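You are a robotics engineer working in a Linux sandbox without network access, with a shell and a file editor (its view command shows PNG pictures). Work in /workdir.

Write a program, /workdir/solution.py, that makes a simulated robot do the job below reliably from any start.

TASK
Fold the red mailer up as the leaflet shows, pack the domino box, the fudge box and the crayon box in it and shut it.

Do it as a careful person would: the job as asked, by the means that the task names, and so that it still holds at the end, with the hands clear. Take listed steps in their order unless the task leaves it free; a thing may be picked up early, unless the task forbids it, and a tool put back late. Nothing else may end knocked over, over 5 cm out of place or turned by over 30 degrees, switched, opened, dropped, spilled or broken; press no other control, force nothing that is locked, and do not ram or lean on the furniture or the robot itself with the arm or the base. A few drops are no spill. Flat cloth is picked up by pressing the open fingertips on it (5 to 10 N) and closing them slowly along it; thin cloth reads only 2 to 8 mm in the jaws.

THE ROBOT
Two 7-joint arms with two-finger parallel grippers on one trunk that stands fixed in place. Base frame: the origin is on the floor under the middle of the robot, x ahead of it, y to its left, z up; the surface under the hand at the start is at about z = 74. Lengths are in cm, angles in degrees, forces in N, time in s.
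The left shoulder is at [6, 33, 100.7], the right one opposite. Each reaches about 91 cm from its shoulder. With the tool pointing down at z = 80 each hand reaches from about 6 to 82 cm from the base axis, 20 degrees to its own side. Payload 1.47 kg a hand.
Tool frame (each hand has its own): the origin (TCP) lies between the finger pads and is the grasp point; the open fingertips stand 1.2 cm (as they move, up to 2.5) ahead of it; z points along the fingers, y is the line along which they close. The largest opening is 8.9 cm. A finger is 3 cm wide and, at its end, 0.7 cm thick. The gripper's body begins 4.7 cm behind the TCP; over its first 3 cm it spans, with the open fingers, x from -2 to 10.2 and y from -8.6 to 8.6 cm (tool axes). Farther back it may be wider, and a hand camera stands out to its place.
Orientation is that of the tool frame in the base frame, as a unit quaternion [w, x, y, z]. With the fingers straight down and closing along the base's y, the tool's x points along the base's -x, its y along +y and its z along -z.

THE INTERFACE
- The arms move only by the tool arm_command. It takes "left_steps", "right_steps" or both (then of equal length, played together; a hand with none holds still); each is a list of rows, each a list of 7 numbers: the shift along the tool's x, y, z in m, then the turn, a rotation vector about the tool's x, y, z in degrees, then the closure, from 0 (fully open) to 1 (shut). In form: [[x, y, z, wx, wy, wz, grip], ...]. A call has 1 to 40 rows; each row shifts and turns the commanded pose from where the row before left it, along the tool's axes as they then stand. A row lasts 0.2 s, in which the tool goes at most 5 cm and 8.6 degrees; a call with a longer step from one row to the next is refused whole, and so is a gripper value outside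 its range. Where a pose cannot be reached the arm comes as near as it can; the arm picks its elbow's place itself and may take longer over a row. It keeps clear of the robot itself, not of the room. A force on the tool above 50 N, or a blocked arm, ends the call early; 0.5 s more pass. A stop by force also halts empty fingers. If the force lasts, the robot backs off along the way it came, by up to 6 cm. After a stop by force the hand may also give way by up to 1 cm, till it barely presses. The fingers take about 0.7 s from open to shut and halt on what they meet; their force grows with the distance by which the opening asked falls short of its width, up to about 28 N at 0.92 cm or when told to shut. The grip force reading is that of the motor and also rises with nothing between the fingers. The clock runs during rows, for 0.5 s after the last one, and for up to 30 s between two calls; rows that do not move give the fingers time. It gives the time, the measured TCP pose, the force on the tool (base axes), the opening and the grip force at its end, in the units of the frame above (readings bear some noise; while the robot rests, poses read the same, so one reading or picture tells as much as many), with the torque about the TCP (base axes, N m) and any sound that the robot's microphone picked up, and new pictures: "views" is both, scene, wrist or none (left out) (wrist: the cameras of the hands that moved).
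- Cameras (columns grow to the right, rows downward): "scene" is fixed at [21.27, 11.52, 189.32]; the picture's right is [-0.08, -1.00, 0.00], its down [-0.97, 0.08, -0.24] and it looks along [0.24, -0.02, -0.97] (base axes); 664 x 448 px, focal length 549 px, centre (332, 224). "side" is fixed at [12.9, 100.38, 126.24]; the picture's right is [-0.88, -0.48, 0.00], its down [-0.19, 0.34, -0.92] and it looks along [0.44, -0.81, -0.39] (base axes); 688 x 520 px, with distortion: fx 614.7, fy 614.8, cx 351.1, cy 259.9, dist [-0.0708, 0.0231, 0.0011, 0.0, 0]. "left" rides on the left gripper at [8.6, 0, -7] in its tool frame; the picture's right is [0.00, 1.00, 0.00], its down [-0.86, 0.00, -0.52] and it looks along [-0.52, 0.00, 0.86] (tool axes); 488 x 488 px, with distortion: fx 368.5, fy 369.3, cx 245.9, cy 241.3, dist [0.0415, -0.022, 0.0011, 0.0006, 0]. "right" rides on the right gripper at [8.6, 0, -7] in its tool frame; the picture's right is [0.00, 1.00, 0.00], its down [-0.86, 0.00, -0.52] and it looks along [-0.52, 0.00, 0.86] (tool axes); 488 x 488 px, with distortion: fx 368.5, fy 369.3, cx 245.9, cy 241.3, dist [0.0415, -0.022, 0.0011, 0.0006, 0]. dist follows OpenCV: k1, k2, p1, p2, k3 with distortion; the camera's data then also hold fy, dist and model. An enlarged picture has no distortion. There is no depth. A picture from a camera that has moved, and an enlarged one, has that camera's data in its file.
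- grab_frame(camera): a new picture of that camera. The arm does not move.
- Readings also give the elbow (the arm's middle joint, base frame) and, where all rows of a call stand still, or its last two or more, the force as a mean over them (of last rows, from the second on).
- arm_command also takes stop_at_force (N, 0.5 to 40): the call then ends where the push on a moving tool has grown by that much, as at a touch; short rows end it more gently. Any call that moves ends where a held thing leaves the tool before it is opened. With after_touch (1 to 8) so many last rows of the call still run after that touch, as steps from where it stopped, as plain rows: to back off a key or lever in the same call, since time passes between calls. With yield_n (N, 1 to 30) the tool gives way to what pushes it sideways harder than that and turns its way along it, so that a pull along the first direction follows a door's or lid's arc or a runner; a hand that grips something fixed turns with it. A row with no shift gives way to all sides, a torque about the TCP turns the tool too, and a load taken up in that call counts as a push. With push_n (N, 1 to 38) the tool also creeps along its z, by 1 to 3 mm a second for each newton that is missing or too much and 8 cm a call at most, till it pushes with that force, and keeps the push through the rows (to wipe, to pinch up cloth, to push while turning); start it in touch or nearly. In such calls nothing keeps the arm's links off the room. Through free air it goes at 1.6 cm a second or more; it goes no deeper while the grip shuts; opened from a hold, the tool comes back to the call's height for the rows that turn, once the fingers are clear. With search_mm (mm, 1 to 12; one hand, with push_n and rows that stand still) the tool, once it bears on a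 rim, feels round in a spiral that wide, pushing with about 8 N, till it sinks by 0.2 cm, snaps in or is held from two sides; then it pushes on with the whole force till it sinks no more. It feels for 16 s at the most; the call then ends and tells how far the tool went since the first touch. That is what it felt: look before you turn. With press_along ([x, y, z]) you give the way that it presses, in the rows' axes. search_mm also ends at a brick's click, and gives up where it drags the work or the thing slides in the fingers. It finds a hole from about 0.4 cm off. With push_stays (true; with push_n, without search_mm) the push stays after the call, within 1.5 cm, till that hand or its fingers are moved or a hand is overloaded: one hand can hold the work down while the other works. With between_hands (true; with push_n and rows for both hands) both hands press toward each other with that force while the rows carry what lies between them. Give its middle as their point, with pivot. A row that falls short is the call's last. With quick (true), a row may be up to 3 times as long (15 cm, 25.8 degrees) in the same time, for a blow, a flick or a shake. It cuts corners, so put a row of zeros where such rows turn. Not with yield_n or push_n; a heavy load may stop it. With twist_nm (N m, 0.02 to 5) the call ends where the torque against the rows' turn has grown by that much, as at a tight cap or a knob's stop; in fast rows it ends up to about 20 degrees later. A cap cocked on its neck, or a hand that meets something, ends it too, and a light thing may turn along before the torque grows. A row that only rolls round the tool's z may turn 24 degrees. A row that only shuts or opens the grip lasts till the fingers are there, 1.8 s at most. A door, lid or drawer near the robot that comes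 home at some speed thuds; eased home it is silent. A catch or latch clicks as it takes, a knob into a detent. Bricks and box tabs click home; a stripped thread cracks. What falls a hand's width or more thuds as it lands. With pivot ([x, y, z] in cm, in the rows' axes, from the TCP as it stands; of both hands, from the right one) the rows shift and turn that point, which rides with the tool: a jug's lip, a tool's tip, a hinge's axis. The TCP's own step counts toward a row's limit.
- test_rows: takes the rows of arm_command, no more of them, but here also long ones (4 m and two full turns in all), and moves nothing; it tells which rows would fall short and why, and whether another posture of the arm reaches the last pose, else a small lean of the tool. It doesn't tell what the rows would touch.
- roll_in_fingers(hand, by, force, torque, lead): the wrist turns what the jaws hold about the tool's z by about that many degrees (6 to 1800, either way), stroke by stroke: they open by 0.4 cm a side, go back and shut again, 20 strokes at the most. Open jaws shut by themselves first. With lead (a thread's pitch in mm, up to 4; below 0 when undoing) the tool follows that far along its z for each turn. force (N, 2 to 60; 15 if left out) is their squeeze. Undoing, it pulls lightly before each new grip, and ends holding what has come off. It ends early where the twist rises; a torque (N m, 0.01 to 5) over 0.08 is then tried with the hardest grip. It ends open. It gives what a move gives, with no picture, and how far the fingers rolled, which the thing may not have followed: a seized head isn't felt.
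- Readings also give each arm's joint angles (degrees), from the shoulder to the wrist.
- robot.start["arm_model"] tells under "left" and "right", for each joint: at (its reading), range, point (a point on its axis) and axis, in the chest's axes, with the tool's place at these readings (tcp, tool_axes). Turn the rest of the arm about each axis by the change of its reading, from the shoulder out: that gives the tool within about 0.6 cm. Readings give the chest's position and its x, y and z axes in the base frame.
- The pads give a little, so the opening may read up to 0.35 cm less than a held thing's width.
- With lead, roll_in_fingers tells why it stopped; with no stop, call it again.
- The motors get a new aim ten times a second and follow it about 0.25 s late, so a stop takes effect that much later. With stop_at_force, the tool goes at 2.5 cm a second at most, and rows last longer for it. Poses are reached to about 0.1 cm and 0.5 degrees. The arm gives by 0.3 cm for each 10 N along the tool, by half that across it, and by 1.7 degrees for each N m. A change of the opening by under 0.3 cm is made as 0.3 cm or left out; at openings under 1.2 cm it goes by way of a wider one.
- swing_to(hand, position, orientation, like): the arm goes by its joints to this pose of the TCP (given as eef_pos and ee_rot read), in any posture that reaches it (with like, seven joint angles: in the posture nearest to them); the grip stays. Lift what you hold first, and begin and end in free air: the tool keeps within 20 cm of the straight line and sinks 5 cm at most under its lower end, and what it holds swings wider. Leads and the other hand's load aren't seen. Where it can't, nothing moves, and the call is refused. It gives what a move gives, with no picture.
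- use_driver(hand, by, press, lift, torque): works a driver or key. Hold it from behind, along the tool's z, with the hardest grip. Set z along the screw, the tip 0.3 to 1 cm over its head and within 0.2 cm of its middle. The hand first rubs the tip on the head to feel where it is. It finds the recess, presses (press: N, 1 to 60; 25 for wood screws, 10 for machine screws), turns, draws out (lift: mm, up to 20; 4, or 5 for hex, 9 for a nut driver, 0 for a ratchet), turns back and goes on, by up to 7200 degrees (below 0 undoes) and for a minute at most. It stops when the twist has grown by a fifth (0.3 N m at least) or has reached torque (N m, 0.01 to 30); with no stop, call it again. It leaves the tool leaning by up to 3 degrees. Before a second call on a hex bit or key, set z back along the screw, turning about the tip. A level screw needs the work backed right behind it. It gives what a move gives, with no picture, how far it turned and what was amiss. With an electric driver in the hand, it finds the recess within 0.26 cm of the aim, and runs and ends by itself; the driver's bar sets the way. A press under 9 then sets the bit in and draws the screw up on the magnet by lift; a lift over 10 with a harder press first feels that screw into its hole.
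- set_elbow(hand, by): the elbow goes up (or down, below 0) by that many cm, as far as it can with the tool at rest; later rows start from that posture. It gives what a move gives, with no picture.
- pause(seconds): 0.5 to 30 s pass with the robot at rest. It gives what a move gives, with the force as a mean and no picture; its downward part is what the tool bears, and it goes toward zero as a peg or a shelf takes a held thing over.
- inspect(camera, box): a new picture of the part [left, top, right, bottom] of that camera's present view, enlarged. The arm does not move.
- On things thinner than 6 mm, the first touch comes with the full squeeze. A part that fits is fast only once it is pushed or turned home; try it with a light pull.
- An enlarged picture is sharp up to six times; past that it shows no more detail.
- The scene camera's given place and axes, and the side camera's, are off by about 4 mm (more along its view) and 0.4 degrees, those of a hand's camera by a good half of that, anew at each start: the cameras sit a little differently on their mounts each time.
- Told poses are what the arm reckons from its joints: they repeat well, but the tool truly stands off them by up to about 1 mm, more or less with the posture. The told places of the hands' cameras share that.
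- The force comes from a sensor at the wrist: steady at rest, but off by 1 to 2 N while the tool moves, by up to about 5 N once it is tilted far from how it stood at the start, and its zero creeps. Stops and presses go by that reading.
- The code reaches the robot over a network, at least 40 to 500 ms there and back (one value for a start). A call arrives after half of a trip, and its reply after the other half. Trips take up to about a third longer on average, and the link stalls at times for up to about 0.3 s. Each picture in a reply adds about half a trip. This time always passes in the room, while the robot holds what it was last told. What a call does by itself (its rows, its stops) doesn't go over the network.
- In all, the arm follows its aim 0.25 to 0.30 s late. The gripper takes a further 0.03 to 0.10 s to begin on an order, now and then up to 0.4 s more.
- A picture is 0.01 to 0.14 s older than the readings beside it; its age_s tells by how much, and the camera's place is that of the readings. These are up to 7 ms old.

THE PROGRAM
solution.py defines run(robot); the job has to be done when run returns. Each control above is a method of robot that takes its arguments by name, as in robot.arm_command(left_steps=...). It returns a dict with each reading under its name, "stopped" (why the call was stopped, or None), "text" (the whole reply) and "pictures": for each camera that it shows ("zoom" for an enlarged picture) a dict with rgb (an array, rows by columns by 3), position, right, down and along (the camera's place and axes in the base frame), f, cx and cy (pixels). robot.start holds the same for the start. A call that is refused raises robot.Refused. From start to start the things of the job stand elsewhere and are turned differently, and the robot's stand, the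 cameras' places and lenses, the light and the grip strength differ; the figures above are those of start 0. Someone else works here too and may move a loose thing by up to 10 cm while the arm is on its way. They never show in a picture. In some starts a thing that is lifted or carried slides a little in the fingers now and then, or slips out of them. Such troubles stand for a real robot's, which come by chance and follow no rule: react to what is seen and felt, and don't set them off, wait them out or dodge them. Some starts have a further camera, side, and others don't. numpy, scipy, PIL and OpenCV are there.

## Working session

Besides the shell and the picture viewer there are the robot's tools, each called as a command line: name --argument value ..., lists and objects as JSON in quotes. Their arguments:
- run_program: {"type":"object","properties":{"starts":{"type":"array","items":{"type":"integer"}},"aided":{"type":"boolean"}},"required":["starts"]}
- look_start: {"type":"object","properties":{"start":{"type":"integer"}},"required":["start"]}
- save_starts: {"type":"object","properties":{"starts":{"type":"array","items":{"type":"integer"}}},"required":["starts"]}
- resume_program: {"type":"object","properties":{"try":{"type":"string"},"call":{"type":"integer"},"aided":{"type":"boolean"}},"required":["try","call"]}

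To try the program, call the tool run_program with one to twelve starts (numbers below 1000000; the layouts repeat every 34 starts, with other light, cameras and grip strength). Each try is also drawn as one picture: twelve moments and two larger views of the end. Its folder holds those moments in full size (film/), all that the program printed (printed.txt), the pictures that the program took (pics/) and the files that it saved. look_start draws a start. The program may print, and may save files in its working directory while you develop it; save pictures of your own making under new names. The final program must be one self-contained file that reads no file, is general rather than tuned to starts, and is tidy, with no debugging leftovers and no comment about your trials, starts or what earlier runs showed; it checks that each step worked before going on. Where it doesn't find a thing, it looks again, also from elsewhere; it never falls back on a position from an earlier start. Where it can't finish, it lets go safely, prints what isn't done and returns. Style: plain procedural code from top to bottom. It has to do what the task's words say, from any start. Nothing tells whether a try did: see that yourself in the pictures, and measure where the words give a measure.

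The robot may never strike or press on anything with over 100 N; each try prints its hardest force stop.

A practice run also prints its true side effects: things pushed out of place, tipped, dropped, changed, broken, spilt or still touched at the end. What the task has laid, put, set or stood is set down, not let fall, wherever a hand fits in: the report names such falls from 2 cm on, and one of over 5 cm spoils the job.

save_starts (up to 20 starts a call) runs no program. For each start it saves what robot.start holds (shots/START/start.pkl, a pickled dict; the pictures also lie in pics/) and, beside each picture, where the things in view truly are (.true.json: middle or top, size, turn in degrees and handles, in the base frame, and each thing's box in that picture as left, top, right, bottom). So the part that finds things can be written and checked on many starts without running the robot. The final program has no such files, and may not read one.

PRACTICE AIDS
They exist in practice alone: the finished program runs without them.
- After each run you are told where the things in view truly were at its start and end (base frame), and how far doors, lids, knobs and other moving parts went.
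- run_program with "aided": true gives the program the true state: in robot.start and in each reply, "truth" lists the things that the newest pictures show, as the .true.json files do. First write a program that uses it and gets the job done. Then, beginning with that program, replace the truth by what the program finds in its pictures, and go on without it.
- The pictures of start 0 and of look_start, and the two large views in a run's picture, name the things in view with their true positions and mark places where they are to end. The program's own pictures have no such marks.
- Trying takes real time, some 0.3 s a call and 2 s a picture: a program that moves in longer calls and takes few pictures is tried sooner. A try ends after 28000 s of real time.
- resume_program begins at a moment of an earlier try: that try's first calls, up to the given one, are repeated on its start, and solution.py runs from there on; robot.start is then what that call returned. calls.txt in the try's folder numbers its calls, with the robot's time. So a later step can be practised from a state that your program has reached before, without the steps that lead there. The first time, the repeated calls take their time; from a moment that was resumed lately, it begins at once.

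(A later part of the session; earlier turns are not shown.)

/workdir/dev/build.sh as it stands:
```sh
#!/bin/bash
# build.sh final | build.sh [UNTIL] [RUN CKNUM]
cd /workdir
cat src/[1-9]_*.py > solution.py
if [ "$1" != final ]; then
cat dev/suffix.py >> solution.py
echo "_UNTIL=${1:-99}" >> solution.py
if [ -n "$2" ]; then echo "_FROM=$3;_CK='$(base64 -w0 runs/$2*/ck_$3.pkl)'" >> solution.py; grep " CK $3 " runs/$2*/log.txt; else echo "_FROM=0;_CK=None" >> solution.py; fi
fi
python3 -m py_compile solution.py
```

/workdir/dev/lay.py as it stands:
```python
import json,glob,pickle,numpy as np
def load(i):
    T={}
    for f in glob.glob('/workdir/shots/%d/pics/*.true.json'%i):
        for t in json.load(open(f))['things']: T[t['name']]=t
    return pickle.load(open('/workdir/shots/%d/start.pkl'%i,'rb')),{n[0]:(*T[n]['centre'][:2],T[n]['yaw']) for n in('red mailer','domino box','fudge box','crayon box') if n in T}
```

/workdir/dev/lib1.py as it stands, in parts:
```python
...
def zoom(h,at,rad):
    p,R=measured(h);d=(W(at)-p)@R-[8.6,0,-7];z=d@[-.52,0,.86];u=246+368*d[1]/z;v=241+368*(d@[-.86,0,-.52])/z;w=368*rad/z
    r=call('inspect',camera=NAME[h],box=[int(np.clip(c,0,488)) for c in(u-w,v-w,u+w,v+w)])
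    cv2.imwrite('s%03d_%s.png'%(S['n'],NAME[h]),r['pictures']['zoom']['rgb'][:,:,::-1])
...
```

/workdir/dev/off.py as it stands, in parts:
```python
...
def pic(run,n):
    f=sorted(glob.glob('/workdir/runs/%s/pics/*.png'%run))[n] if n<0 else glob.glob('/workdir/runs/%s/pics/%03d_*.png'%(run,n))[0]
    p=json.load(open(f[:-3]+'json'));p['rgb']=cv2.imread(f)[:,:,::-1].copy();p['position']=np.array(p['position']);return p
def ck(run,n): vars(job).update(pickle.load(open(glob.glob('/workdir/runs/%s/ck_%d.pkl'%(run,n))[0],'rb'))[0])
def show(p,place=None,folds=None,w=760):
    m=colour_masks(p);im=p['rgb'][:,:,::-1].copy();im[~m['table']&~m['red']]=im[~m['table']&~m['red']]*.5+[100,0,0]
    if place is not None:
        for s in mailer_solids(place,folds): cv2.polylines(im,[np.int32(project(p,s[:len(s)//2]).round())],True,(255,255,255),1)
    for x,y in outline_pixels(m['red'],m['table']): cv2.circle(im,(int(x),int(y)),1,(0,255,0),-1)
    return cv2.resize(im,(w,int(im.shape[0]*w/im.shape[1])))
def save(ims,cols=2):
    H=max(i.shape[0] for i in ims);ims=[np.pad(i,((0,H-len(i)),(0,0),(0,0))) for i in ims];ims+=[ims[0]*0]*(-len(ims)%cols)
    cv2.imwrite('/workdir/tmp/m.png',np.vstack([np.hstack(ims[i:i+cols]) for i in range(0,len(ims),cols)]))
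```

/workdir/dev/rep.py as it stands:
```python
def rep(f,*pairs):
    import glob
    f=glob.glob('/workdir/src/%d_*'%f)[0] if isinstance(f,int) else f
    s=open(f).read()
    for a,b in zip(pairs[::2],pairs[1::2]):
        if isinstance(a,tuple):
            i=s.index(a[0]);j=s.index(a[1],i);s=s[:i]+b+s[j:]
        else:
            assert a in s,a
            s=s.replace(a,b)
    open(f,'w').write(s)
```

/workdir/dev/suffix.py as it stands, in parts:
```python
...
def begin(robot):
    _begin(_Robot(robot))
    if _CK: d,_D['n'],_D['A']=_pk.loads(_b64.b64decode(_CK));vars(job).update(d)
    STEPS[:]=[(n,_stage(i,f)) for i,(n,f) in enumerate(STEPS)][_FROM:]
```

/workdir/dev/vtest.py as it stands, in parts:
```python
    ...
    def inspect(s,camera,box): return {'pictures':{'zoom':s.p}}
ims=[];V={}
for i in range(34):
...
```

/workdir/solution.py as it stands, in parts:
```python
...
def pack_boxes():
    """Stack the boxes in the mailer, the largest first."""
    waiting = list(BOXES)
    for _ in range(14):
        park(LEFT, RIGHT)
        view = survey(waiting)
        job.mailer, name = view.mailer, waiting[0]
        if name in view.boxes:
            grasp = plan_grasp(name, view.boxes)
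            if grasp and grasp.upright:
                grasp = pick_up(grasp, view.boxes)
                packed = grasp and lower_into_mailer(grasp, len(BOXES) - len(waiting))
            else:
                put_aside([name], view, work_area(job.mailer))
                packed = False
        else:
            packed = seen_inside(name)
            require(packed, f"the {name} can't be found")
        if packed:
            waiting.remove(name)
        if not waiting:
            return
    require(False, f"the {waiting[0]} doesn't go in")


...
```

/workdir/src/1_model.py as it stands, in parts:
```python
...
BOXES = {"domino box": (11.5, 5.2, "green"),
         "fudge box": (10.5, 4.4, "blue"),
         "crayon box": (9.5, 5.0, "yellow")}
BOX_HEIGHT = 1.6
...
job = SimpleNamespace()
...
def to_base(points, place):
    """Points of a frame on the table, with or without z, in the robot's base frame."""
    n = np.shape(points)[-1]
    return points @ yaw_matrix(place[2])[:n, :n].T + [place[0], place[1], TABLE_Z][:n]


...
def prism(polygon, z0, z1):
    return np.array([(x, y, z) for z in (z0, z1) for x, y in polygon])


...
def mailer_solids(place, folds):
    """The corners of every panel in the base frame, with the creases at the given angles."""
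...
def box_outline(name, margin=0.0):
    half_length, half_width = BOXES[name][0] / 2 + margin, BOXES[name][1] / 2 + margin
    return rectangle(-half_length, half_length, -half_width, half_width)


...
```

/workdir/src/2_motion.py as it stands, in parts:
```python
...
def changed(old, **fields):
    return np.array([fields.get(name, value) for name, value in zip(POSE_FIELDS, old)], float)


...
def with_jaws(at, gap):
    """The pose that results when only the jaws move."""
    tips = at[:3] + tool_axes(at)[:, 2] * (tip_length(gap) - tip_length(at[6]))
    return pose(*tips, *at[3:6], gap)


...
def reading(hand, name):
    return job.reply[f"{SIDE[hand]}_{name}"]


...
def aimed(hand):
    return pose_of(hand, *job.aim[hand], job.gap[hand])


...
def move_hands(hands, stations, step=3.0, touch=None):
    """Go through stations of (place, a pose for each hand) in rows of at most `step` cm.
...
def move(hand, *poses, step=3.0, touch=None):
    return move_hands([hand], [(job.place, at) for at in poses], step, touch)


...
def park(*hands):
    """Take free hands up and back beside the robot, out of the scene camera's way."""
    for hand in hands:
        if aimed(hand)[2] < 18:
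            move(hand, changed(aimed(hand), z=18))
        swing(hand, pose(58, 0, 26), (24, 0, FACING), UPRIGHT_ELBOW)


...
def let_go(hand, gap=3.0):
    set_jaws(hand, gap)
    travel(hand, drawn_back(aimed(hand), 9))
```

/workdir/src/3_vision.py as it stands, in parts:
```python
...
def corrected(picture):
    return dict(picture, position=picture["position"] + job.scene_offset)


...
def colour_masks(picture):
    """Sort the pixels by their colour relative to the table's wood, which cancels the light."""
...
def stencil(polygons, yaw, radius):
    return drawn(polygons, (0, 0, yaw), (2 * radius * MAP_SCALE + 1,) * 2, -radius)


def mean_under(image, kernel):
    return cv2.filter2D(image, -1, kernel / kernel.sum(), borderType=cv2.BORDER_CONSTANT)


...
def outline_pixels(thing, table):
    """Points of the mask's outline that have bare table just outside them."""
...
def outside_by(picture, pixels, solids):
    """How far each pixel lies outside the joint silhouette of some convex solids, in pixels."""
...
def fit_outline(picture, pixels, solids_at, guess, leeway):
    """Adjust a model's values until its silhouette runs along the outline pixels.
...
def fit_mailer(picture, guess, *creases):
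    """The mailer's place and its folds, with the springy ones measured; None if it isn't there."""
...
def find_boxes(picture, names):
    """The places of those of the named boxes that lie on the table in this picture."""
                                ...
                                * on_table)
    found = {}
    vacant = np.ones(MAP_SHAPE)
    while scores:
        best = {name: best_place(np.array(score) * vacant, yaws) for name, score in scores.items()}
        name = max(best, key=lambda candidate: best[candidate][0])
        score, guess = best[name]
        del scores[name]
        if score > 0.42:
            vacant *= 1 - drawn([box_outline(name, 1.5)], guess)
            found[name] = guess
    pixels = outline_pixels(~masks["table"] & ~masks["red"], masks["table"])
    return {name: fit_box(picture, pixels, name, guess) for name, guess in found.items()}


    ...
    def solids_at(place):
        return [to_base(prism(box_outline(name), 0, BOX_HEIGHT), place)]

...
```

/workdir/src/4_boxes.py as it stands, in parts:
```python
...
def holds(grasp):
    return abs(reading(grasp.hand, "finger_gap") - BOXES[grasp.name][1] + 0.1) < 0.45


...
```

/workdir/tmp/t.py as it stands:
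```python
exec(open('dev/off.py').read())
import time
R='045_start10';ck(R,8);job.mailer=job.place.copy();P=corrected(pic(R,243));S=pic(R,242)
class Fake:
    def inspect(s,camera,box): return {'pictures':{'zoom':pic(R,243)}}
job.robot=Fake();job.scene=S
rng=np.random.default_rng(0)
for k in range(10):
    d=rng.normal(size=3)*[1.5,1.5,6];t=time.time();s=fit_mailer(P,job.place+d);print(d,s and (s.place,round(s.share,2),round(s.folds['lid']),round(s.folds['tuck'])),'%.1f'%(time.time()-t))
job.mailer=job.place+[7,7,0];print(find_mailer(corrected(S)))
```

View /workdir/tmp/m.png

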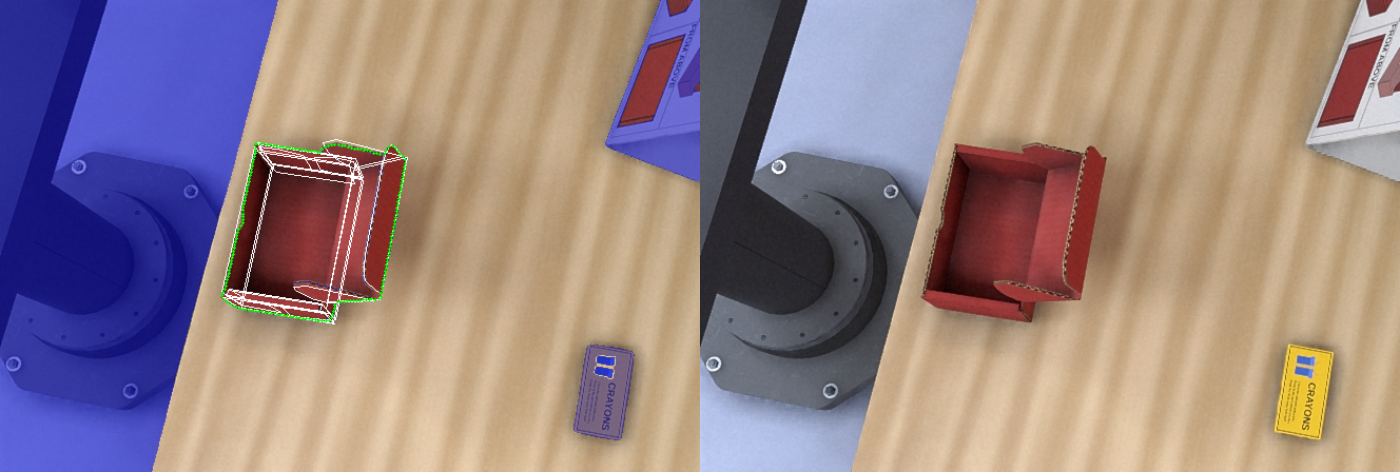

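```bash
cd /workdir; cat > tmp/e.py <<'EOF'
import sys; sys.path.insert(0,'dev')
from rep import rep
rep(3,'"""Points of the mask\'s outline that have bare table just outside them."""','"""Points OUTLINE_MARGIN outside the mask\'s outline, where that is bare table."""',
'return (points + 0.5 * outward)[keep]','return (points + (OUTLINE_MARGIN + 0.5) * outward)[keep]',
'''        return np.append(outside_by(picture, pixels, solids_at(trial)) * pixel_size,
                         0.3 * (trial - guess) / leeway)''','''        off = outside_by(picture, pixels, solids_at(trial)) - OUTLINE_MARGIN
        return np.append(off * pixel_size, 0.3 * (trial - guess) / leeway)''',
('    near = outside_by(','    return place if length'),
'''    surround = to_base(prism(box_outline(name, 1), 0, BOX_HEIGHT), guess)
    near = pixels[outside_by(picture, pixels, [surround]) < OUTLINE_MARGIN]
    place, length, _ = fit_outline(picture, near, solids_at, guess, np.array([3, 3, 27]))
''')
rep(1,'MAP_SCALE = 2\n','MAP_SCALE = 2\nOUTLINE_MARGIN = 4  # pixels; it keeps an outline from being matched to an inner crease\n')
EOF
python3 tmp/e.py; python3 tmp/t.py; python3 dev/vtest.py | cut -c1-100 | sed 's/  */ /g'
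```

```text
[ 0.19 -0.2   3.84] (array([ 49.23,   0.05, -87.57]), np.float64(0.98), -39, 50) 0.2
[ 0.16 -0.8   2.17] (array([ 49.23,   0.05, -87.57]), np.float64(0.99), -39, 50) 0.2
[ 1.96  1.42 -4.22] (array([ 49.23,   0.05, -87.58]), np.float64(0.98), -39, 50) 0.4
[-1.9  -0.93  0.25] (array([ 49.23,   0.07, -87.37]), np.float64(0.91), -39, 85) 1.2
[-3.49 -0.33 -7.48] (array([ 46.47,  -0.05, -87.36]), np.float64(0.66), -61, 73) 1.6
[-1.1  -0.82 -1.9 ] (array([ 49.23,   0.05, -87.58]), np.float64(0.99), -39, 50) 0.2
[ 0.62  1.56 -0.77] (array([ 49.23,   0.05, -87.58]), np.float64(0.98), -39, 50) 0.2
[ 2.05 -1.    2.11] (array([ 49.23,   0.05, -87.58]), np.float64(0.99), -39, 50) 0.2
[ 1.36  0.14 -4.46] (array([ 49.23,   0.05, -87.58]), np.float64(0.99), -39, 50) 0.2
[-1.38 -0.69  1.32] (array([ 49.23,   0.05, -87.57]), np.float64(0.99), -39, 50) 0.4
[ 49.23   0.06 -87.38]
0 1.3s edge 23.8 [-0.9 -1.1 -0.9] d[-0.3 0.1 -1.1] c[-0.2 0. 0.3] f[ 0.3 -0.4 0.1]
1 1.8s edge 23.6 [-0.7 -0.4 0.1] c[ 0.2 -0. -0.3] d[-0.1 -0.2 1.1] f[-0.5 0.1 -1.8]Traceback (most recent call last):
  File "/workdir/dev/vtest.py", line 12, in <module>
    try: v=survey(list(BOXES))
           ~~~~~~^^^^^^^^^^^^^
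  File "<string>", line 288, in survey
  File "<string>", line 272, in search_with_hands
  File "<string>", line 145, in swing
AttributeError: 'types.SimpleNamespace' object has no attribute 'gap'
```

```bash
cd /workdir; sed -i 's/^ims=\[\];V={}/ims=[];V={};search_with_hands=lambda n:{}/' dev/vtest.py; python3 dev/vtest.py | cut -c1-110 | sed 's/  */ /g;s/0\././g' | awk 'NR%2==0'; dev/build.sh 99 045_start10 8;  sed -i 's/;vars(job).update(d)/;vars(job).update(d,mailer=d["place"])/' solution.py; sed -n '1,3p;$p' runs/045_start10/calls.txt | cut -c1-150
```

```text
1 2.7s edge 23.6 [-.7 -.4 .1] c[ .2 -. -.3] d[-.1 -.2 1.1] f[-.5 .1 -1.8]
3 1.2s edge 38.8 [-.6 .3 .1] c[.1 .1 .4] d[ .2 -.2 1.2] f[-.1 .5 -2.7]
5 1.2s edge 34.2 [-.3 .4 .7] c[. .1 .5] f[-.4 -.2 1.2] d[ 19.8 44.5 -85. ]
7 1.2s edge 38.9 [-1. -.4 .3] c[.1 . .3] f[ .2 .1 -1.3] d[ .2 -.2 1. ]
9 1.2s edge 34.6 [-.1 -.4 .6] c[ .3 . -.5] d[ .4 -. -.3] f[-.5 .2 -.4]
11 1.7s edge 38.6 [-1.1 .4 .1] d[ .1 -. -.5] c[. .1 .6] f[-.2 .1 -2.4]
13 the table's edge is not in view
15 1.2s edge 25.4 [ 1. .3 -.2] d[-.2 .1 1.1] f[-.4 .1 -1. ] c[-. -.2 -.7]
17 1.3s edge 46.3 [ .1 -.1 .4] c[.2 . 1.1] f[-.2 .3 -3.7] d[ .4 -.1 -1.2]
19 1.2s edge 29.6 [-.3 .5 -.5] c[-.1 .1 1.6] d[-.1 . -.2] f[-.2 -.1 -2.3]
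21 1.3s edge 33.8 [-.7 .2 -.1] d[. .1 .9] f[ .3 .2 -1. ] c[-.2 .2 -. ]
23 1.2s edge 29.8 [.1 .3 .5] c[-.1 .1 .3] f[-.3 .1 2.9] d[ .1 -. .3]
25 1.4s edge 4.0 [.2 .2 .1] c[-.1 .2 -.1] d[.2 .1 .3] f[ . -. -.4]
27 1.7s edge 34.5 [-.4 1. -.8] c[-.1 -. 1.4] d[-.7 . -.8] f[ .3 -.1 4. ]
29 1.2s edge 29.5 [ .2 -.8 .7] d[25.5 12.4 41. ]
31 1.5s edge 25.6 [ 1. -1.1 .1] c[ .1 -.2 -.1] f[-.2 -. 3.1] d[ .1 -.4 .6]
33 1.7s edge 3.8 [ 1.2 -.4 -.3] c[-.2 .2 -1.8] d[-.3 .1 .2]
200 CK 8 t 451.4
1 2.1 s swing_to
2 4.7 s swing_to
3 4.8 s grab_frame
317 727.2 s arm_command
```

resume_program --try "045_start10" --call 200 --aided true

```text
start 10: the program ran to its end; ended at 811 s after 213 calls; force stops 0; side effects: none; picture: runs/046_start10/film.png
truly, at the start (base frame, cm): red mailer middle [55.3, 8.5, 74.1], turned -87.0 degrees; domino box middle [73.2, -34.3, 74.8], turned 5.0 degrees; red mailer inside top [55.7, 8.6, 74.3], turned -87.0 degrees; fudge box middle [70.4, 32.0, 74.8], turned -129.0 degrees; crayon box middle [84.9, -9.7, 74.8], turned -89.0 degrees; red mailer left front ear middle [46.1, 18.4, 74.1], turned to -0.0 degrees (shut 90.0, open 0.0); red mailer left outer wall middle [54.7, 20.5, 74.1], turned to -0.0 degrees (shut 90.0, open 0.0); red mailer left wall top middle [54.5, 24.5, 74.1], turned to 0.0 degrees (shut 90.0, open 0.0); red mailer left inner wall middle [54.3, 28.4, 74.1], turned to 0.0 degrees (shut 90.0, open 0.0); red mailer right front ear middle [47.2, -2.2, 74.1], turned to -0.0 degrees (shut 90.0, open 0.0); red mailer right inner wall middle [56.3, -11.3, 74.1], turned to 0.0 degrees (shut 90.0, open 0.0); red mailer front wall middle [46.5, 8.1, 74.1], turned to -0.0 degrees (shut 90.0, open 0.0); red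 mailer right wall top middle [56.1, -7.4, 74.1], turned to 0.0 degrees (shut 90.0, open 0.0); red mailer right outer wall middle [55.9, -3.5, 74.1], turned to -0.0 degrees (shut 90.0, open 0.0); red mailer left back ear middle [63.4, 19.2, 74.1], turned to 0.0 degrees (shut 90.0, open 0.0); red mailer back wall middle [64.1, 9.0, 74.1], turned to -0.0 degrees (shut 90.0, open 0.0)
truly, at the end (base frame, cm): red mailer middle [49.4, 0.0, 74.1], turned -87.0 degrees; domino box middle [49.8, 0.0, 75.1], turned 93.0 degrees; red mailer inside top [49.8, 0.1, 74.3], turned -87.0 degrees; fudge box middle [49.8, -0.1, 76.7], turned 94.0 degrees; crayon box middle [49.9, -39.9, 74.8], turned -81.0 degrees
truly, parts that move: red mailer left front ear turns from 90 (shut) to 0 (open) degrees: -0 at the start, -0.3 to 164.5 on the way, 89.5 at the end; red mailer left outer wall turns from 90 (shut) to 0 (open) degrees: -0 at the start, -0 to 90.3 on the way, 89.6 at the end; red mailer left wall top turns from 90 (shut) to 0 (open) degrees: 0 at the start, 0 to 98.7 on the way, 91.9 at the end; red mailer left inner wall turns from 90 (shut) to 0 (open) degrees: 0 at the start, 0 to 99.2 on the way, 87.5 at the end; red mailer right front ear turns from 90 (shut) to 0 (open) degrees: -0 at the start, -0.3 to 166.3 on the way, 89.5 at the end; red mailer right inner wall turns from 90 (shut) to 0 (open) degrees: 0 at the start, -0.2 to 110 on the way, 86.4 at the end; red mailer front wall turns from 90 (shut) to 0 (open) degrees: -0 at the start, -0 to 90.4 on the way, 89.5 at the end; red mailer right wall top turns from 90 (shut) to 0 (open) degrees: 0 at the start, 0 to 98.6 on the way, 93 at the end
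Stopped: the crayon box doesn't go in.
Not done: packing the boxes, shutting the lid
```

```bash
cd /workdir; python3 dev/sum.py 46
```

```text
## 046_start10 Stopped: the crayon box doesn't go in. Not done: packing the boxes, shutting the lid 
316 boxes MISSING
321 boxes MISSING
327 boxes MISSING
329 boxes MISSING
332 boxes MISSING
338 boxes MISSING
344 boxes MISSING
346 boxes MISSING
352 boxes MISSING
358 boxes MISSING
360 boxes MISSING
366 boxes MISSING
372 boxes MISSING
374 boxes MISSING
381 boxes MISSING
387 boxes MISSING
389 boxes MISSING
392 boxes MISSING
398 boxes MISSING
404 boxes MISSING
409 boxes MISSING
411 FAIL the crayon box doesn't go in
```

```bash
cd /workdir; python3 dev/sum.py 46 224-236 256-335 | cut -c1-120 | grep -v "let_go\|SW" | head -70;  ls runs/046_start10/pics | grep png | tr '\n' ' ' | sed 's/.png//g'
```

```text
## 046_start10 Stopped: the crayon box doesn't go in. Not done: packing the boxes, shutting the lid 
224 pick_up:680 |r[0. -0. 1.4] g8.5 F[-1 0 0]
225 pick_up:681 |r[0. -0. 0.6] g5.2 F[0 0 0]
226 lower_into_m:1112 |r[0. 0. 3.1] g5.2 F[-1 0 -1]
227 lower_into_m:1114 |r[26. -6.1 3.4] g5.2 F[-1 0 -1] M[-0.1 -0.5] -0
228 fit [49.2 0. -87.6 -38.8 50.2] len67 sh0.98 err[0.07, 0.53] 0.4
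229 lower_into_m:1116 |r[-0. -0.1 9.6] g5.2 F[-1 0 0] M[-0.1 -0.5] 0
230 lower_into_m:1118 |r[-0. -0.1 2.3] g5.2 F[0 0 -1] M[-0.1 -0.5] 0 t3 stopped in row 27 (right hand): the force on the
231 lower_into_m:1120 |r[-0. -0.1 2.4] g5.7 F[0 0 1] M[-0.1 -0.] 0 t1
232 lower_into_m:1121 |r[-0. -0.2 12.] g5.7 F[-1 0 0]
233 lower_into_m:1122 |r[24. -5.1 11.9] g5.7 F[0 0 0]
256 fit [49.7 0.1 -87.6 -39.8 49.7] len68 sh0.98 err[0.01, 0.5] 0.4
256 fit [85.1 -9.6 92.2] len25 sh0.97
256 fit [50.5 39.7 89.4] len18 sh0.62
256 boxes c[85.1 -9.6 92.2]err[0.2 0.1 1.2] f[50.5 39.7 89.4]err[0.2 -0.3 -0.6]
257 pick_up:673 |l[-0.1 -0. 11.6] g8.6 F[0 0 0]
258 fit [50.6 40.2 90.4] len31 sh1.00
258 boxes f[50.6 40.2 90.4]err[0.3 0.2 0.4]
259 pick_up:679 |l[0. 0.1 6.6] g8.6 F[0 0 0]
260 pick_up:680 |l[0. 0. 1.6] g8.6 F[0 0 0]
261 pick_up:681 |l[0. -0. 0.6] g4.4 F[0 0 1]
262 lower_into_m:1112 |l[0. 0. 3.1] g4.4 F[0 0 0]
263 lower_into_m:1114 |l[25.9 -6.1 3.4] g4.4 F[0 0 0] M[-0. -0.5] -0
264 fit [49.7 0.1 -87.6 -39.7 49.7] len69 sh0.99 err[0.01, 0.51] 0.4
265 lower_into_m:1116 |l[0. -0.1 9.4] g4.4 F[0 0 0] M[-0. -0.5] -0
266 lower_into_m:1118 |l[-0. -0.1 2.5] g4.4 F[0 0 1] M[-0. -0.5] -0 stopped in row 25 (left hand): the force on the tool
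267 lower_into_m:1120 |l[-0. -0.1 2.6] g4.9 F[0 -1 1] M[0.1 -0.3] 1
268 lower_into_m:1121 |l[0. -0.1 12.] g4.9 F[0 0 0] M[0.1 -0.3] 1
269 lower_into_m:1122 |l[24.1 -5. 11.9] g4.9 F[0 0 0] M[0.1 -0.3] 1
274 fit [50. 0. -86.5 -39.5 49.9] len67 sh0.97 err[-0.01, 0.55] 0.5
274 fit [85.1 -9.6 92.3] len25 sh0.97
274 boxes c[85.1 -9.6 92.3]err[0.2 0.1 1.3]
275 pick_up:673 |r[8.6 -0.7 8.5] g8.4 F[-1 0 0]
276 fit [84.7 -9.7 90.7] len27 sh1.00
276 boxes c[84.7 -9.7 90.7]err[-0.2 0. -0.3]
277 pick_up:679 |r[4.7 -0.4 5.4] g8.4 F[0 0 -1]
278 pick_up:680 |r[0.6 -0.1 2.3] g8.4 F[-1 0 -1]
279 pick_up:681 |r[-0.1 0. 2.2] g5.4 F[-1 -1 2]
287 fit [49.9 0. -86.6 -39.7 49.6] len68 sh0.97 err[-0.0, 0.55] 0.4
287 fit [84.8 -9.3 87.1] len24 sh1.00
287 boxes c[84.8 -9.3 87.1]err[0.2 0.1 2.1]
288 pick_up:673 |r[8.6 0. 8.3] g8.5 F[-1 0 0]
289 fit [84.5 -9.3 85.3] len27 sh1.00
289 boxes c[84.5 -9.3 85.3]err[-0.1 0.1 0.3]
290 pick_up:679 |r[4.6 0. 5.2] g8.5 F[-1 0 0]
291 pick_up:680 |r[0.7 -0. 2.1] g8.5 F[-1 0 0]
292 pick_up:681 |r[-0. 0. 1.9] g5.4 F[0 -1 3]
300 fit [49.9 0. -86.6 -39.8 49.6] len68 sh0.98 err[-0.0, 0.54] 0.4
300 fit [84.6 -8.5 75.8] len21 sh0.89
300 boxes c[84.6 -8.5 75.8]err[0.2 0.1 0.8]
301 pick_up:673 |r[7.7 0. 9.1] g8.5 F[-1 -1 0]
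302 fit [84.2 -8.4 75.2] len27 sh1.00
302 boxes c[84.2 -8.4 75.2]err[-0.2 0.2 0.2]
303 pick_up:679 |r[4.6 0.1 5.2] g8.5 F[-1 0 0]
304 pick_up:680 |r[0.7 0. 2.1] g8.5 F[-1 0 0]
305 pick_up:681 |r[0. 0.1 1.6] g5.3 F[-1 0 2]
306 set_down:692 |r[0.1 0. 3.9] g5.3 F[-1 0 -1]
307 set_down:693 |r[0. -0. 3.9] g5.3 F[-1 0 -1]
308 set_down:695 |r[-0. 0. 1.7] g5.3 F[-1 0 0] stopped in row 7 (right hand): the force on the tool changed by as much a
316 fit [49.9 0. -86.6 -39.7 49.6] len68 sh0.98 err[-0.0, 0.54] 0.4
316 boxes MISSING
318 fit [88.7 32.5 169.9] len6 sh0.73
318 boxes c[87.5 32.5 170.]err[37.6 72.4 71.]
320 pick_up:673 |l[6.3 -0. 10.2] g8.5 F[0 0 0]
321 boxes MISSING
327 fit [49.9 0. -86.6 -39.6 49.5] len68 sh0.98 err[0.0, 0.55] 0.4
327 boxes MISSING
329 boxes MISSING
332 boxes MISSING
335 fit [88.7 33.4 170.5] len7 sh0.75
239_zoom 243_scene 244_zoom 246_right 260_scene 261_zoom 263_right 269_zoom 279_scene 280_zoom 282_left 298_scene 299_zoom 301_left 307_zoom 317_scene 318_zoom 320_right 330_scene 331_zoom 333_right 343_scene 344_zoom 346_right 359_scene 360_zoom 362_left 365_left 370_scene 371_zoom 373_left 376_left 379_left 382_left 387_scene 388_zoom 390_left 393_left 396_left 401_scene 402_zoom 404_left 407_left 410_left 415_scene 416_zoom 418_left 421_left 425_left 430_scene 431_zoom 433_left 436_left 439_left 442_left 447_scene 448_zoom 450_left 453_left 
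```

```bash
cd /workdir; cat > tmp/t2.py <<'EOF'
exec(open('dev/off.py').read())
R='046_start10';P=pic(R,359)
save([show(P,None,None,664),P['rgb'][:,:,::-1],np.hstack([cv2.resize(pic(R,n)['rgb'][:,:,::-1],(332,332)) for n in (362,373)]),np.hstack([cv2.resize(pic(R,n)['rgb'][:,:,::-1],(332,332)) for n in (376,379)])])
EOF
python3 tmp/t2.py; python3 dev/sum.py 46 234-255 | cut -c1-150 | grep -v "let_go\|SW\|fit"
```

```text
## 046_start10 Stopped: the crayon box doesn't go in. Not done: packing the boxes, shutting the lid 
238 boxes c[85.1 -9.6 92.2]err[0.2 0.1 1.2] f[49.9 39.9 87.1]err[-0.1 -0.1 -2.9]
239 pick_up:673 |l[-0. 0. 11.5] g8.5 F[0 0 0]
240 boxes f[50.3 40.2 90.]err[0.3 0.2 -0.]
241 pick_up:679 |l[-0. 0. 6.5] g8.5 F[0 0 0]
242 pick_up:680 |l[-0. 0. 1.6] g8.5 F[0 0 0]
243 pick_up:681 |l[-0. -0. 0.6] g4.4 F[0 0 0]
245 lower_into_m:1112 |l[-0. 0. 2.9] g3.2 F[0 0 0]
246 lower_into_m:1114 |l[26. -6. 3.2] g3.2 F[0 0 0] M[-0. -0.5] -0
247 set_down:692 |l[26. -6. 3.2] g3.2 F[0 0 0] M[-0. -0.5] -0
248 set_down:693 |l[26. -6.1 3.1] g3.2 F[0 0 0]
```

View /workdir/tmp/m.png

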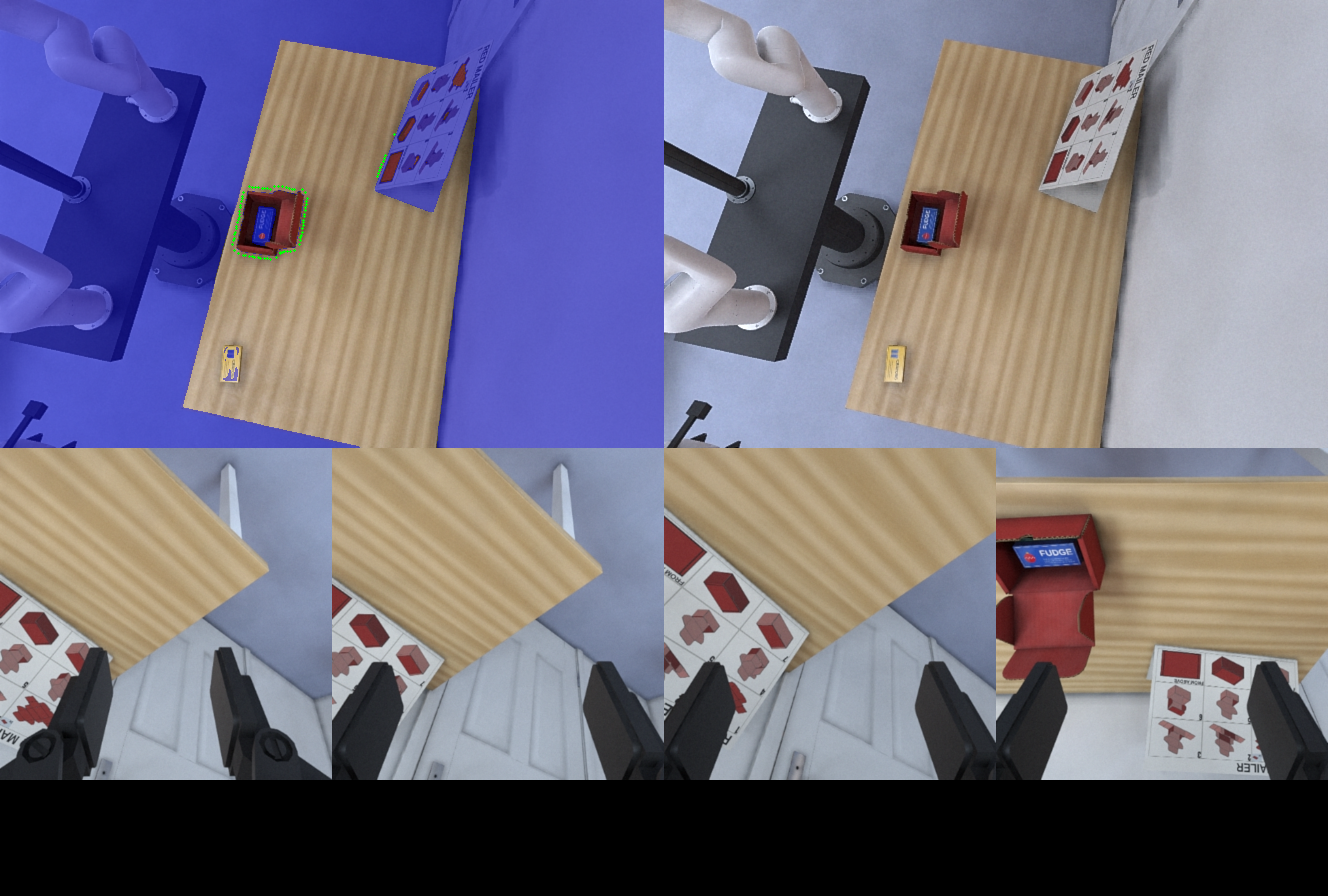

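```bash
cd /workdir; cat > tmp/t.py <<'EOF'
exec(open('dev/off.py').read())
for R,c,n in (('045_start10',8,238),('043_start10',2,None),('043_start0',2,None)):
    ck(R,c);job.springy=getattr(job,'springy',[]) if c==8 else []
    ns=[int(f.split('/')[-1][:3]) for f in sorted(glob.glob('runs/%s/pics/*zoom.png'%R))]
    for n in [n] if n else ns:
        P=corrected(pic(R,n));s=fit_mailer(P,job.place)
        if s and s.share>.95: break
    m=colour_masks(P);px=outline_pixels(m['red'],m['table'])
    faces=[min(np.split(so,2),key=lambda f:np.linalg.norm(f-P['position'])) for so in mailer_solids(s.place,s.folds)]
    off=outside_by(P,px,faces)-4;print(R,n,s.place,np.percentile(off,[10,25,50,75,90]),'px',112/P['f'])
def detail(p):
    g=np.log(cv2.GaussianBlur(p['rgb'].astype(np.float32),(0,0),0.9)+20)
    e=cv2.morphologyEx(g,cv2.MORPH_GRADIENT,np.ones((3,3),np.uint8)).max(axis=2)
    return e
import sys;sys.path.insert(0,'dev')
from lay import load
ims=[]
for p in [pic('046_start10',359)]+[load(i)[0]['pictures']['scene'] for i in (24,27,5,29,33)]:
    e=detail(p);t=colour_masks(p)['table'];print(np.percentile(e[t],[50,90,97]))
    ims.append(np.uint8(np.dstack([e>.1,e>.15,e>.2])*150+p['rgb'][:,:,::-1]*.4))
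save([cv2.resize(i,(500,340),interpolation=cv2.INTER_AREA) for i in ims],3)
EOF
python3 tmp/t.py
```

```text
045_start10 238 [ 49.24   0.06 -87.54] [-2.03 -0.59 -0.12  0.25  0.54] px 0.11545201525615915
043_start10 34 [ 49.25   0.   -89.52] [-0.94 -0.53 -0.2   0.07  0.26] px 0.13735589894530292
043_start0 114 [ 46.82   0.08 -90.66] [-1.61 -1.06 -0.54 -0.05  0.31] px 0.11011699931176876
[0.05 0.1  0.17]
[0.05 0.11 0.32]
[0.07 0.13 0.29]
[0.05 0.11 0.26]
[0.05 0.12 0.3 ]
[0.06 0.14 0.34]
```

View /workdir/tmp/m.png

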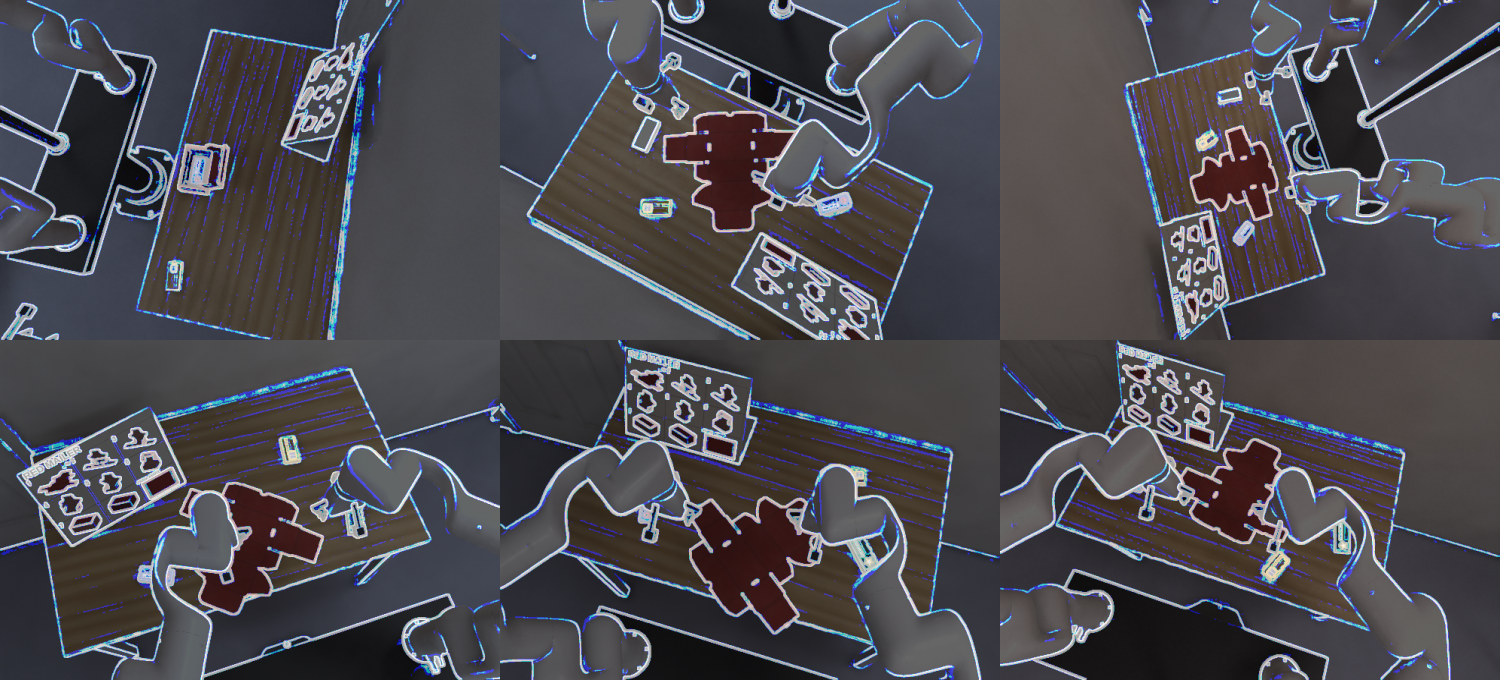

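```bash
cd /workdir; cat > tmp/e.py <<'EOF'
import sys; sys.path.insert(0,'dev')
from rep import rep
rep(3,'''    return {"table": table, "red": red, "glare": glare,
''','''    contrast = cv2.morphologyEx(np.log(rgb + 16), cv2.MORPH_GRADIENT, np.ones((3, 3), np.uint8))
    return {"table": table, "red": red, "glare": glare, "edges": contrast.max(axis=2) > 0.14,
''',
('        face = np.maximum(colour,','    found = {}'),
'''        pale = np.maximum(colour, np.maximum(0.75 * maps["glare"], 0.6 * maps["other"]) - rivals)
        ground = (maps["table"] + maps["red"] + rivals).clip(0, 1)
        scores[name] = []
        for yaw in yaws:
            inner, edge, outer = (stencil([box_outline(name, margin)], yaw, 9)
                                  for margin in (-0.4, 0.4, 1.6))
            alone = mean_under(ground, outer - edge) * (mean_under(maps["table"], outer - edge) > 0.25)
            outlined = (mean_under(maps["edges"], edge - inner)
                        * (1 - mean_under(maps["red"] + rivals, inner)))
            washed_out = np.maximum(mean_under(pale, inner), 0.75 * outlined) * alone ** 2
            scores[name].append(np.maximum(mean_under(colour, inner), washed_out) * alone)
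''')
rep(4,('def holds','def pick_up'),'''def holds(grasp):
    """Whether the jaws stand at the box's width; a slanted grasp may leave it a little askew."""
    extra = reading(grasp.hand, "finger_gap") - BOXES[grasp.name][1]
    return -0.55 < extra < (0.35 if grasp.upright else 1.1)


''',
('    move(hand, changed(aimed(hand), z=max(','def free_spot'),
'''    move(hand, changed(aimed(hand), z=max(aimed(hand)[2], grasp.grip[2] + 2.3)), step=1)
    if holds(grasp):
        move_hands([hand], [(place, aimed(hand))], step=2)
    if holds(grasp):
        move(hand, with_jaws(grasp.grip, job.gap[hand]), step=0.4, touch=6)
    let_go(hand, BOXES[grasp.name][1] + 2)
    park(hand)


''')
EOF
python3 tmp/e.py; cat > tmp/t.py <<'EOF'
exec(open('dev/off.py').read())
import inspect
src=open('src/3_vision.py').read().replace("        if score > 0.42:","        print(' ',name[0],'%.2f'%score,guess.round(),end='')\n        if score > 0.42:");exec(src)
R='046_start10'
for n in (243,246,260,263,282,320,359,362,365,379,382): print(n,end='');find_boxes(pic(R,n),list(BOXES));print()
import sys;sys.path.insert(0,'dev')
from lay import load
for i in (2,5,18,24,27,29,33): print('s',i,end='');find_boxes(load(i)[0]['pictures']['scene'],list(BOXES));print()
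EOF
python3 tmp/t.py | sed 's/\. / /g;s/  */ /g'
```

```text
243 c 0.90 [ 84 -10 90.] d 0.87 [ 73 -34 0.] f 0.63 [49 40 90.]
246 d 0.93 [ 73 -34 0.] c 0.18 [ 74 -28 100.] f 0.17 [ 74 -29 0.]
260 c 0.90 [ 84 -10 90.] d 0.80 [ 50 -40 90.] f 0.63 [49 40 90.]
263 d 0.86 [ 50 -40 90.] f 0.23 [ 55 -40 90.] c 0.15 [ 55 -41 90.]
282 f 0.89 [50 40 90.] c 0.23 [55 40 90.] d 0.23 [55 40 90.]
320 c 0.90 [ 84 -10 90.] f 0.23 [ 90 -10 90.] d 0.15 [ 90 -10 90.]
359 c 0.51 [ 50 -40 100.] f 0.33 [60 4 90.] d 0.31 [51 14 10.]
362 c 0.24 [ 88 32 170.] f 0.23 [ 88 32 170.] d 0.23 [ 88 32 170.]
365 c 0.14 [ 84 34 100.] f 0.13 [ 83 34 140.] d 0.12 [ 84 35 100.]
379 f 0.33 [49 0 20.] d 0.32 [ 88 0 160.] c 0.27 [ 87 1 160.]
382 c 0.14 [ 84 34 100.] f 0.13 [ 84 34 100.] d 0.12 [83 34 90.]
s 2 c 0.87 [ 74 -21 170.] f 0.65 [72 31 30.] d 0.38 [66 28 70.]
s 5 c 0.88 [ 78 -15 0.] f 0.39 [ 50 -12 50.] d 0.33 [ 50 -13 50.]
s 18 c 0.90 [ 42 -14 100.] d 0.82 [ 33 -15 110.] f 0.44 [40 -6 50.]
s 24 c 0.86 [ 78 -6 110.] f 0.71 [ 49 47 130.] d 0.67 [ 56 -22 10.]
s 27 c 0.84 [ 71 -12 20.] d 0.63 [ 54 -32 170.] f 0.56 [66 37 40.]
s 29 f 0.36 [ 36 -10 50.] c 0.35 [58 18 60.] d 0.34 [ 55 -27 40.]
s 33 c 0.82 [ 40 -22 150.] f 0.48 [ 48 -16 80.] d 0.47 [ 58 -42 10.]
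```

```bash
cd /workdir; dev/build.sh 99 045_start10 8;  sed -i 's/;vars(job).update(d)/;g=job.gap;vars(job).update(d,mailer=d["place"],gap=g);_D["n"]=312/;s/waiting = list(BOXES)/waiting = list(BOXES)[2:]/' solution.py; sed -n '308,316p' runs/046_start10/calls.txt | tr '\n' ';'
```

```text
200 CK 8 t 451.4
308 652.0 s arm_command;309 653.1 s arm_command;310 654.5 s arm_command;311 656.0 s arm_command;312 658.0 s swing_to;313 658.9 s swing_to;314 659.8 s swing_to;315 659.9 s grab_frame;316 660.1 s inspect;
```

resume_program --try "046_start10" --call 312 --aided true

```text
start 10: the program ran to its end; ended at 876 s after 134 calls; force stops 0; side effects: gift fudge on the floor; gift fudge was dropped, not set down; fudge box was let fall 72 cm into its place; crayon box was let fall 3 cm into its place; picture: runs/047_start10/film.png
truly, at the start (base frame, cm): red mailer middle [55.3, 8.5, 74.1], turned -87.0 degrees; domino box middle [73.2, -34.3, 74.8], turned 5.0 degrees; red mailer inside top [55.7, 8.6, 74.3], turned -87.0 degrees; fudge box middle [70.4, 32.0, 74.8], turned -129.0 degrees; crayon box middle [84.9, -9.7, 74.8], turned -89.0 degrees; red mailer left front ear middle [46.1, 18.4, 74.1], turned to -0.0 degrees (shut 90.0, open 0.0); red mailer left outer wall middle [54.7, 20.5, 74.1], turned to -0.0 degrees (shut 90.0, open 0.0); red mailer left wall top middle [54.5, 24.5, 74.1], turned to 0.0 degrees (shut 90.0, open 0.0); red mailer left inner wall middle [54.3, 28.4, 74.1], turned to 0.0 degrees (shut 90.0, open 0.0); red mailer right front ear middle [47.2, -2.2, 74.1], turned to -0.0 degrees (shut 90.0, open 0.0); red mailer right inner wall middle [56.3, -11.3, 74.1], turned to 0.0 degrees (shut 90.0, open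 0.0); red mailer front wall middle [46.5, 8.1, 74.1], turned to -0.0 degrees (shut 90.0, open 0.0); red mailer right wall top middle [56.1, -7.4, 74.1], turned to 0.0 degrees (shut 90.0, open 0.0); red mailer right outer wall middle [55.9, -3.5, 74.1], turned to -0.0 degrees (shut 90.0, open 0.0); red mailer left back ear middle [63.4, 19.2, 74.1], turned to 0.0 degrees (shut 90.0, open 0.0); red mailer back wall middle [64.1, 9.0, 74.1], turned to -0.0 degrees (shut 90.0, open 0.0)
truly, at the end (base frame, cm): red mailer middle [48.6, 0.1, 74.1], turned -87.0 degrees; domino box middle [45.7, -16.6, 74.8], turned 93.0 degrees; red mailer inside top [49.0, 0.1, 74.3], turned -87.0 degrees; fudge box middle [43.9, 73.7, 0.8], turned -90.0 degrees; crayon box middle [48.9, 0.1, 75.1], turned -87.0 degrees
truly, parts that move: red mailer left front ear turns from 90 (shut) to 0 (open) degrees: -0 at the start, -0 to -0 on the way, -0 at the end; red mailer left outer wall turns from 90 (shut) to 0 (open) degrees: -0 at the start, -0 to 89.6 on the way, 89.6 at the end; red mailer left wall top turns from 90 (shut) to 0 (open) degrees: 0 at the start, 0 to 92.1 on the way, 91.3 at the end; red mailer left inner wall turns from 90 (shut) to 0 (open) degrees: 0 at the start, 0 to 88.1 on the way, 88.1 at the end; red mailer right front ear turns from 90 (shut) to 0 (open) degrees: -0 at the start, -0 to 89.5 on the way, 89.4 at the end; red mailer right inner wall turns from 90 (shut) to 0 (open) degrees: 0 at the start, 0 to 87 on the way, 87 at the end; red mailer front wall turns from 90 (shut) to 0 (open) degrees: -0 at the start, -0 to 89.9 on the way, 88.9 at the end; red mailer right wall top turns from 90 (shut) to 0 (open) degrees: 0 at the start, 0 to 93.2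 on the way, 92.4 at the end
Stopped: the crayon box doesn't go in.
Not done: packing the boxes, shutting the lid
```

```bash
cd /workdir; python3 dev/sum.py 47 320-400 | cut -c1-150
```

```text
## 047_start10 Stopped: the crayon box doesn't go in. Not done: packing the boxes, shutting the lid 
320 pick_up:685 |r[0. 0. 1.4] g8.5 F[-1 0 0]
321 pick_up:686 |r[0. -0. 0.6] g4.9 F[-1 1 0]
322 lower_into_m:1118 |r[-0. -0. 3.1] g4.9 F[-1 1 -1]
323 lower_into_m:1120 |r[26. -6. 3.4] g4.9 F[0 0 -1] M[-0. -0.4] 0
324 fit [49. 0.1 -87.3 -40.6 51.] len69 sh1.00 err[0.04, 0.43] -0.3
325 lower_into_m:1122 |r[0. -0.1 9.5] g4.9 F[-1 1 0] M[-0. -0.4] 0
327 lower_into_m:1124 |r[-0. -0.1 3.5] g3.8 F[-1 1 0] M[-0. -0.4] 0
328 lower_into_m:1130 |r[24.1 -4. 9.3] g3.8 F[-1 1 0] M[-0. -0.4] 0
329 set_down:697 |r[24.1 -4. 9.3] g3.8 F[-1 1 0] M[-0. -0.4] 0
330 let_go:331 |r[24.1 -4. 9.9] g7.0 F[-1 1 0] M[-0. -0.4] 0
331 let_go:332 |r[24. -4. 18.9] g7.0 F[-1 1 0] M[-0. -0.4] 0
336 fit [49. 0.1 -87.3 -40.5 50.3] len68 sh0.99 err[0.04, 0.43] -0.3
336 fit [49. -3.5 90.] len0 sh0.00 err[3.62, 0.21] 177.0
336 boxes c[49. -3.5 90.]err[0.1 -3.6 -3.]
337 pick_up:678 |r[-0.2 -0. 11.5] g8.5 F[-1 1 0] M[-3.6 -0.4] 3
338 pick_up:678 SW |r[0. 0. 11.4] g8.5 F[-1 1 0] M[-3.6 -0.4] 3
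339 boxes MISSING
345 fit [49. 0.1 -87.3 -40.5 51.] len69 sh0.99 err[0.04, 0.43] -0.3
345 fit [49. -3.5 90.] len0 sh0.00 err[3.62, 0.21] 177.0
345 boxes c[49. -3.5 90.]err[0.1 -3.6 -3.]
346 pick_up:678 |r[-0.2 -0. 11.5] g8.5 F[-1 1 0] M[-3.6 -0.4] 3
347 pick_up:678 SW |r[-0. -0. 11.4] g8.5 F[-1 1 0] M[-3.6 -0.4] 3
348 boxes MISSING
354 fit [49. 0.1 -87.3 -40.5 50.4] len68 sh0.99 err[0.04, 0.43] -0.3
354 fit [49. -3.5 90.] len0 sh0.00 err[3.62, 0.21] 177.0
354 boxes c[49. -3.5 90.]err[0.1 -3.6 -3.]
355 pick_up:678 |r[-0.2 -0. 11.5] g8.5 F[-1 1 0] M[-3.6 -0.4] 3
356 pick_up:678 SW |r[0. -0. 11.5] g8.5 F[-1 1 0] M[-3.6 -0.4] 3
357 boxes MISSING
363 fit [49. 0.1 -87.3 -40.5 50.4] len68 sh0.99 err[0.03, 0.43] -0.3
363 fit [49. -3.5 90.] len0 sh0.00 err[3.62, 0.21] 177.0
363 boxes c[49. -3.5 90.]err[0.1 -3.6 -3.]
364 pick_up:678 |r[-0.2 -0. 11.5] g8.5 F[-1 1 0] M[-3.6 -0.4] 3
365 pick_up:678 SW |r[-0. -0. 11.5] g8.5 F[-1 0 0] M[-3.6 -0.4] 3
366 boxes MISSING
372 fit [49. 0.1 -87.3 -40.5 50.3] len69 sh1.00 err[0.04, 0.43] -0.3
372 fit [49. -3.5 90.] len0 sh0.00 err[3.62, 0.21] 177.0
372 boxes c[49. -3.5 90.]err[0.1 -3.6 -3.]
373 pick_up:678 |r[-0.1 -0. 11.5] g8.5 F[-1 0 0] M[-3.6 -0.4] 3
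374 boxes MISSING
380 fit [49. 0.1 -87.3 -40.5 50.7] len69 sh0.99 err[0.03, 0.43] -0.3
380 fit [49. -3.5 90.] len0 sh0.00 err[3.62, 0.21] 177.0
380 boxes c[49. -3.5 90.]err[0.1 -3.6 -3.]
381 pick_up:678 |r[-0.2 -0. 11.5] g8.5 F[-1 0 0] M[-3.6 -0.4] 3
382 pick_up:678 SW |r[-0.1 0. 11.5] g8.5 F[-1 1 -1] M[-3.6 -0.4] 3
383 boxes MISSING
389 fit [49. 0.1 -87.3 -40.5 50.8] len69 sh0.99 err[0.03, 0.43] -0.3
389 fit [49. -3.5 90.] len0 sh0.00 err[3.62, 0.21] 177.0
389 boxes c[49. -3.5 90.]err[0.1 -3.6 -3.]
390 pick_up:678 |r[-0.1 -0.1 11.5] g8.5 F[-1 0 0] M[-3.6 -0.4] 3
391 boxes MISSING
397 fit [49. 0.1 -87.3 -40.5 50.8] len69 sh0.99 err[0.03, 0.43] -0.3
397 fit [49. -3.5 90.] len0 sh0.00 err[3.62, 0.21] 177.0
397 boxes c[49. -3.5 90.]err[0.1 -3.6 -3.]
398 pick_up:678 |r[-0.1 -0.1 11.5] g8.5 F[-1 0 0] M[-3.6 -0.4] 3
399 boxes MISSING
```

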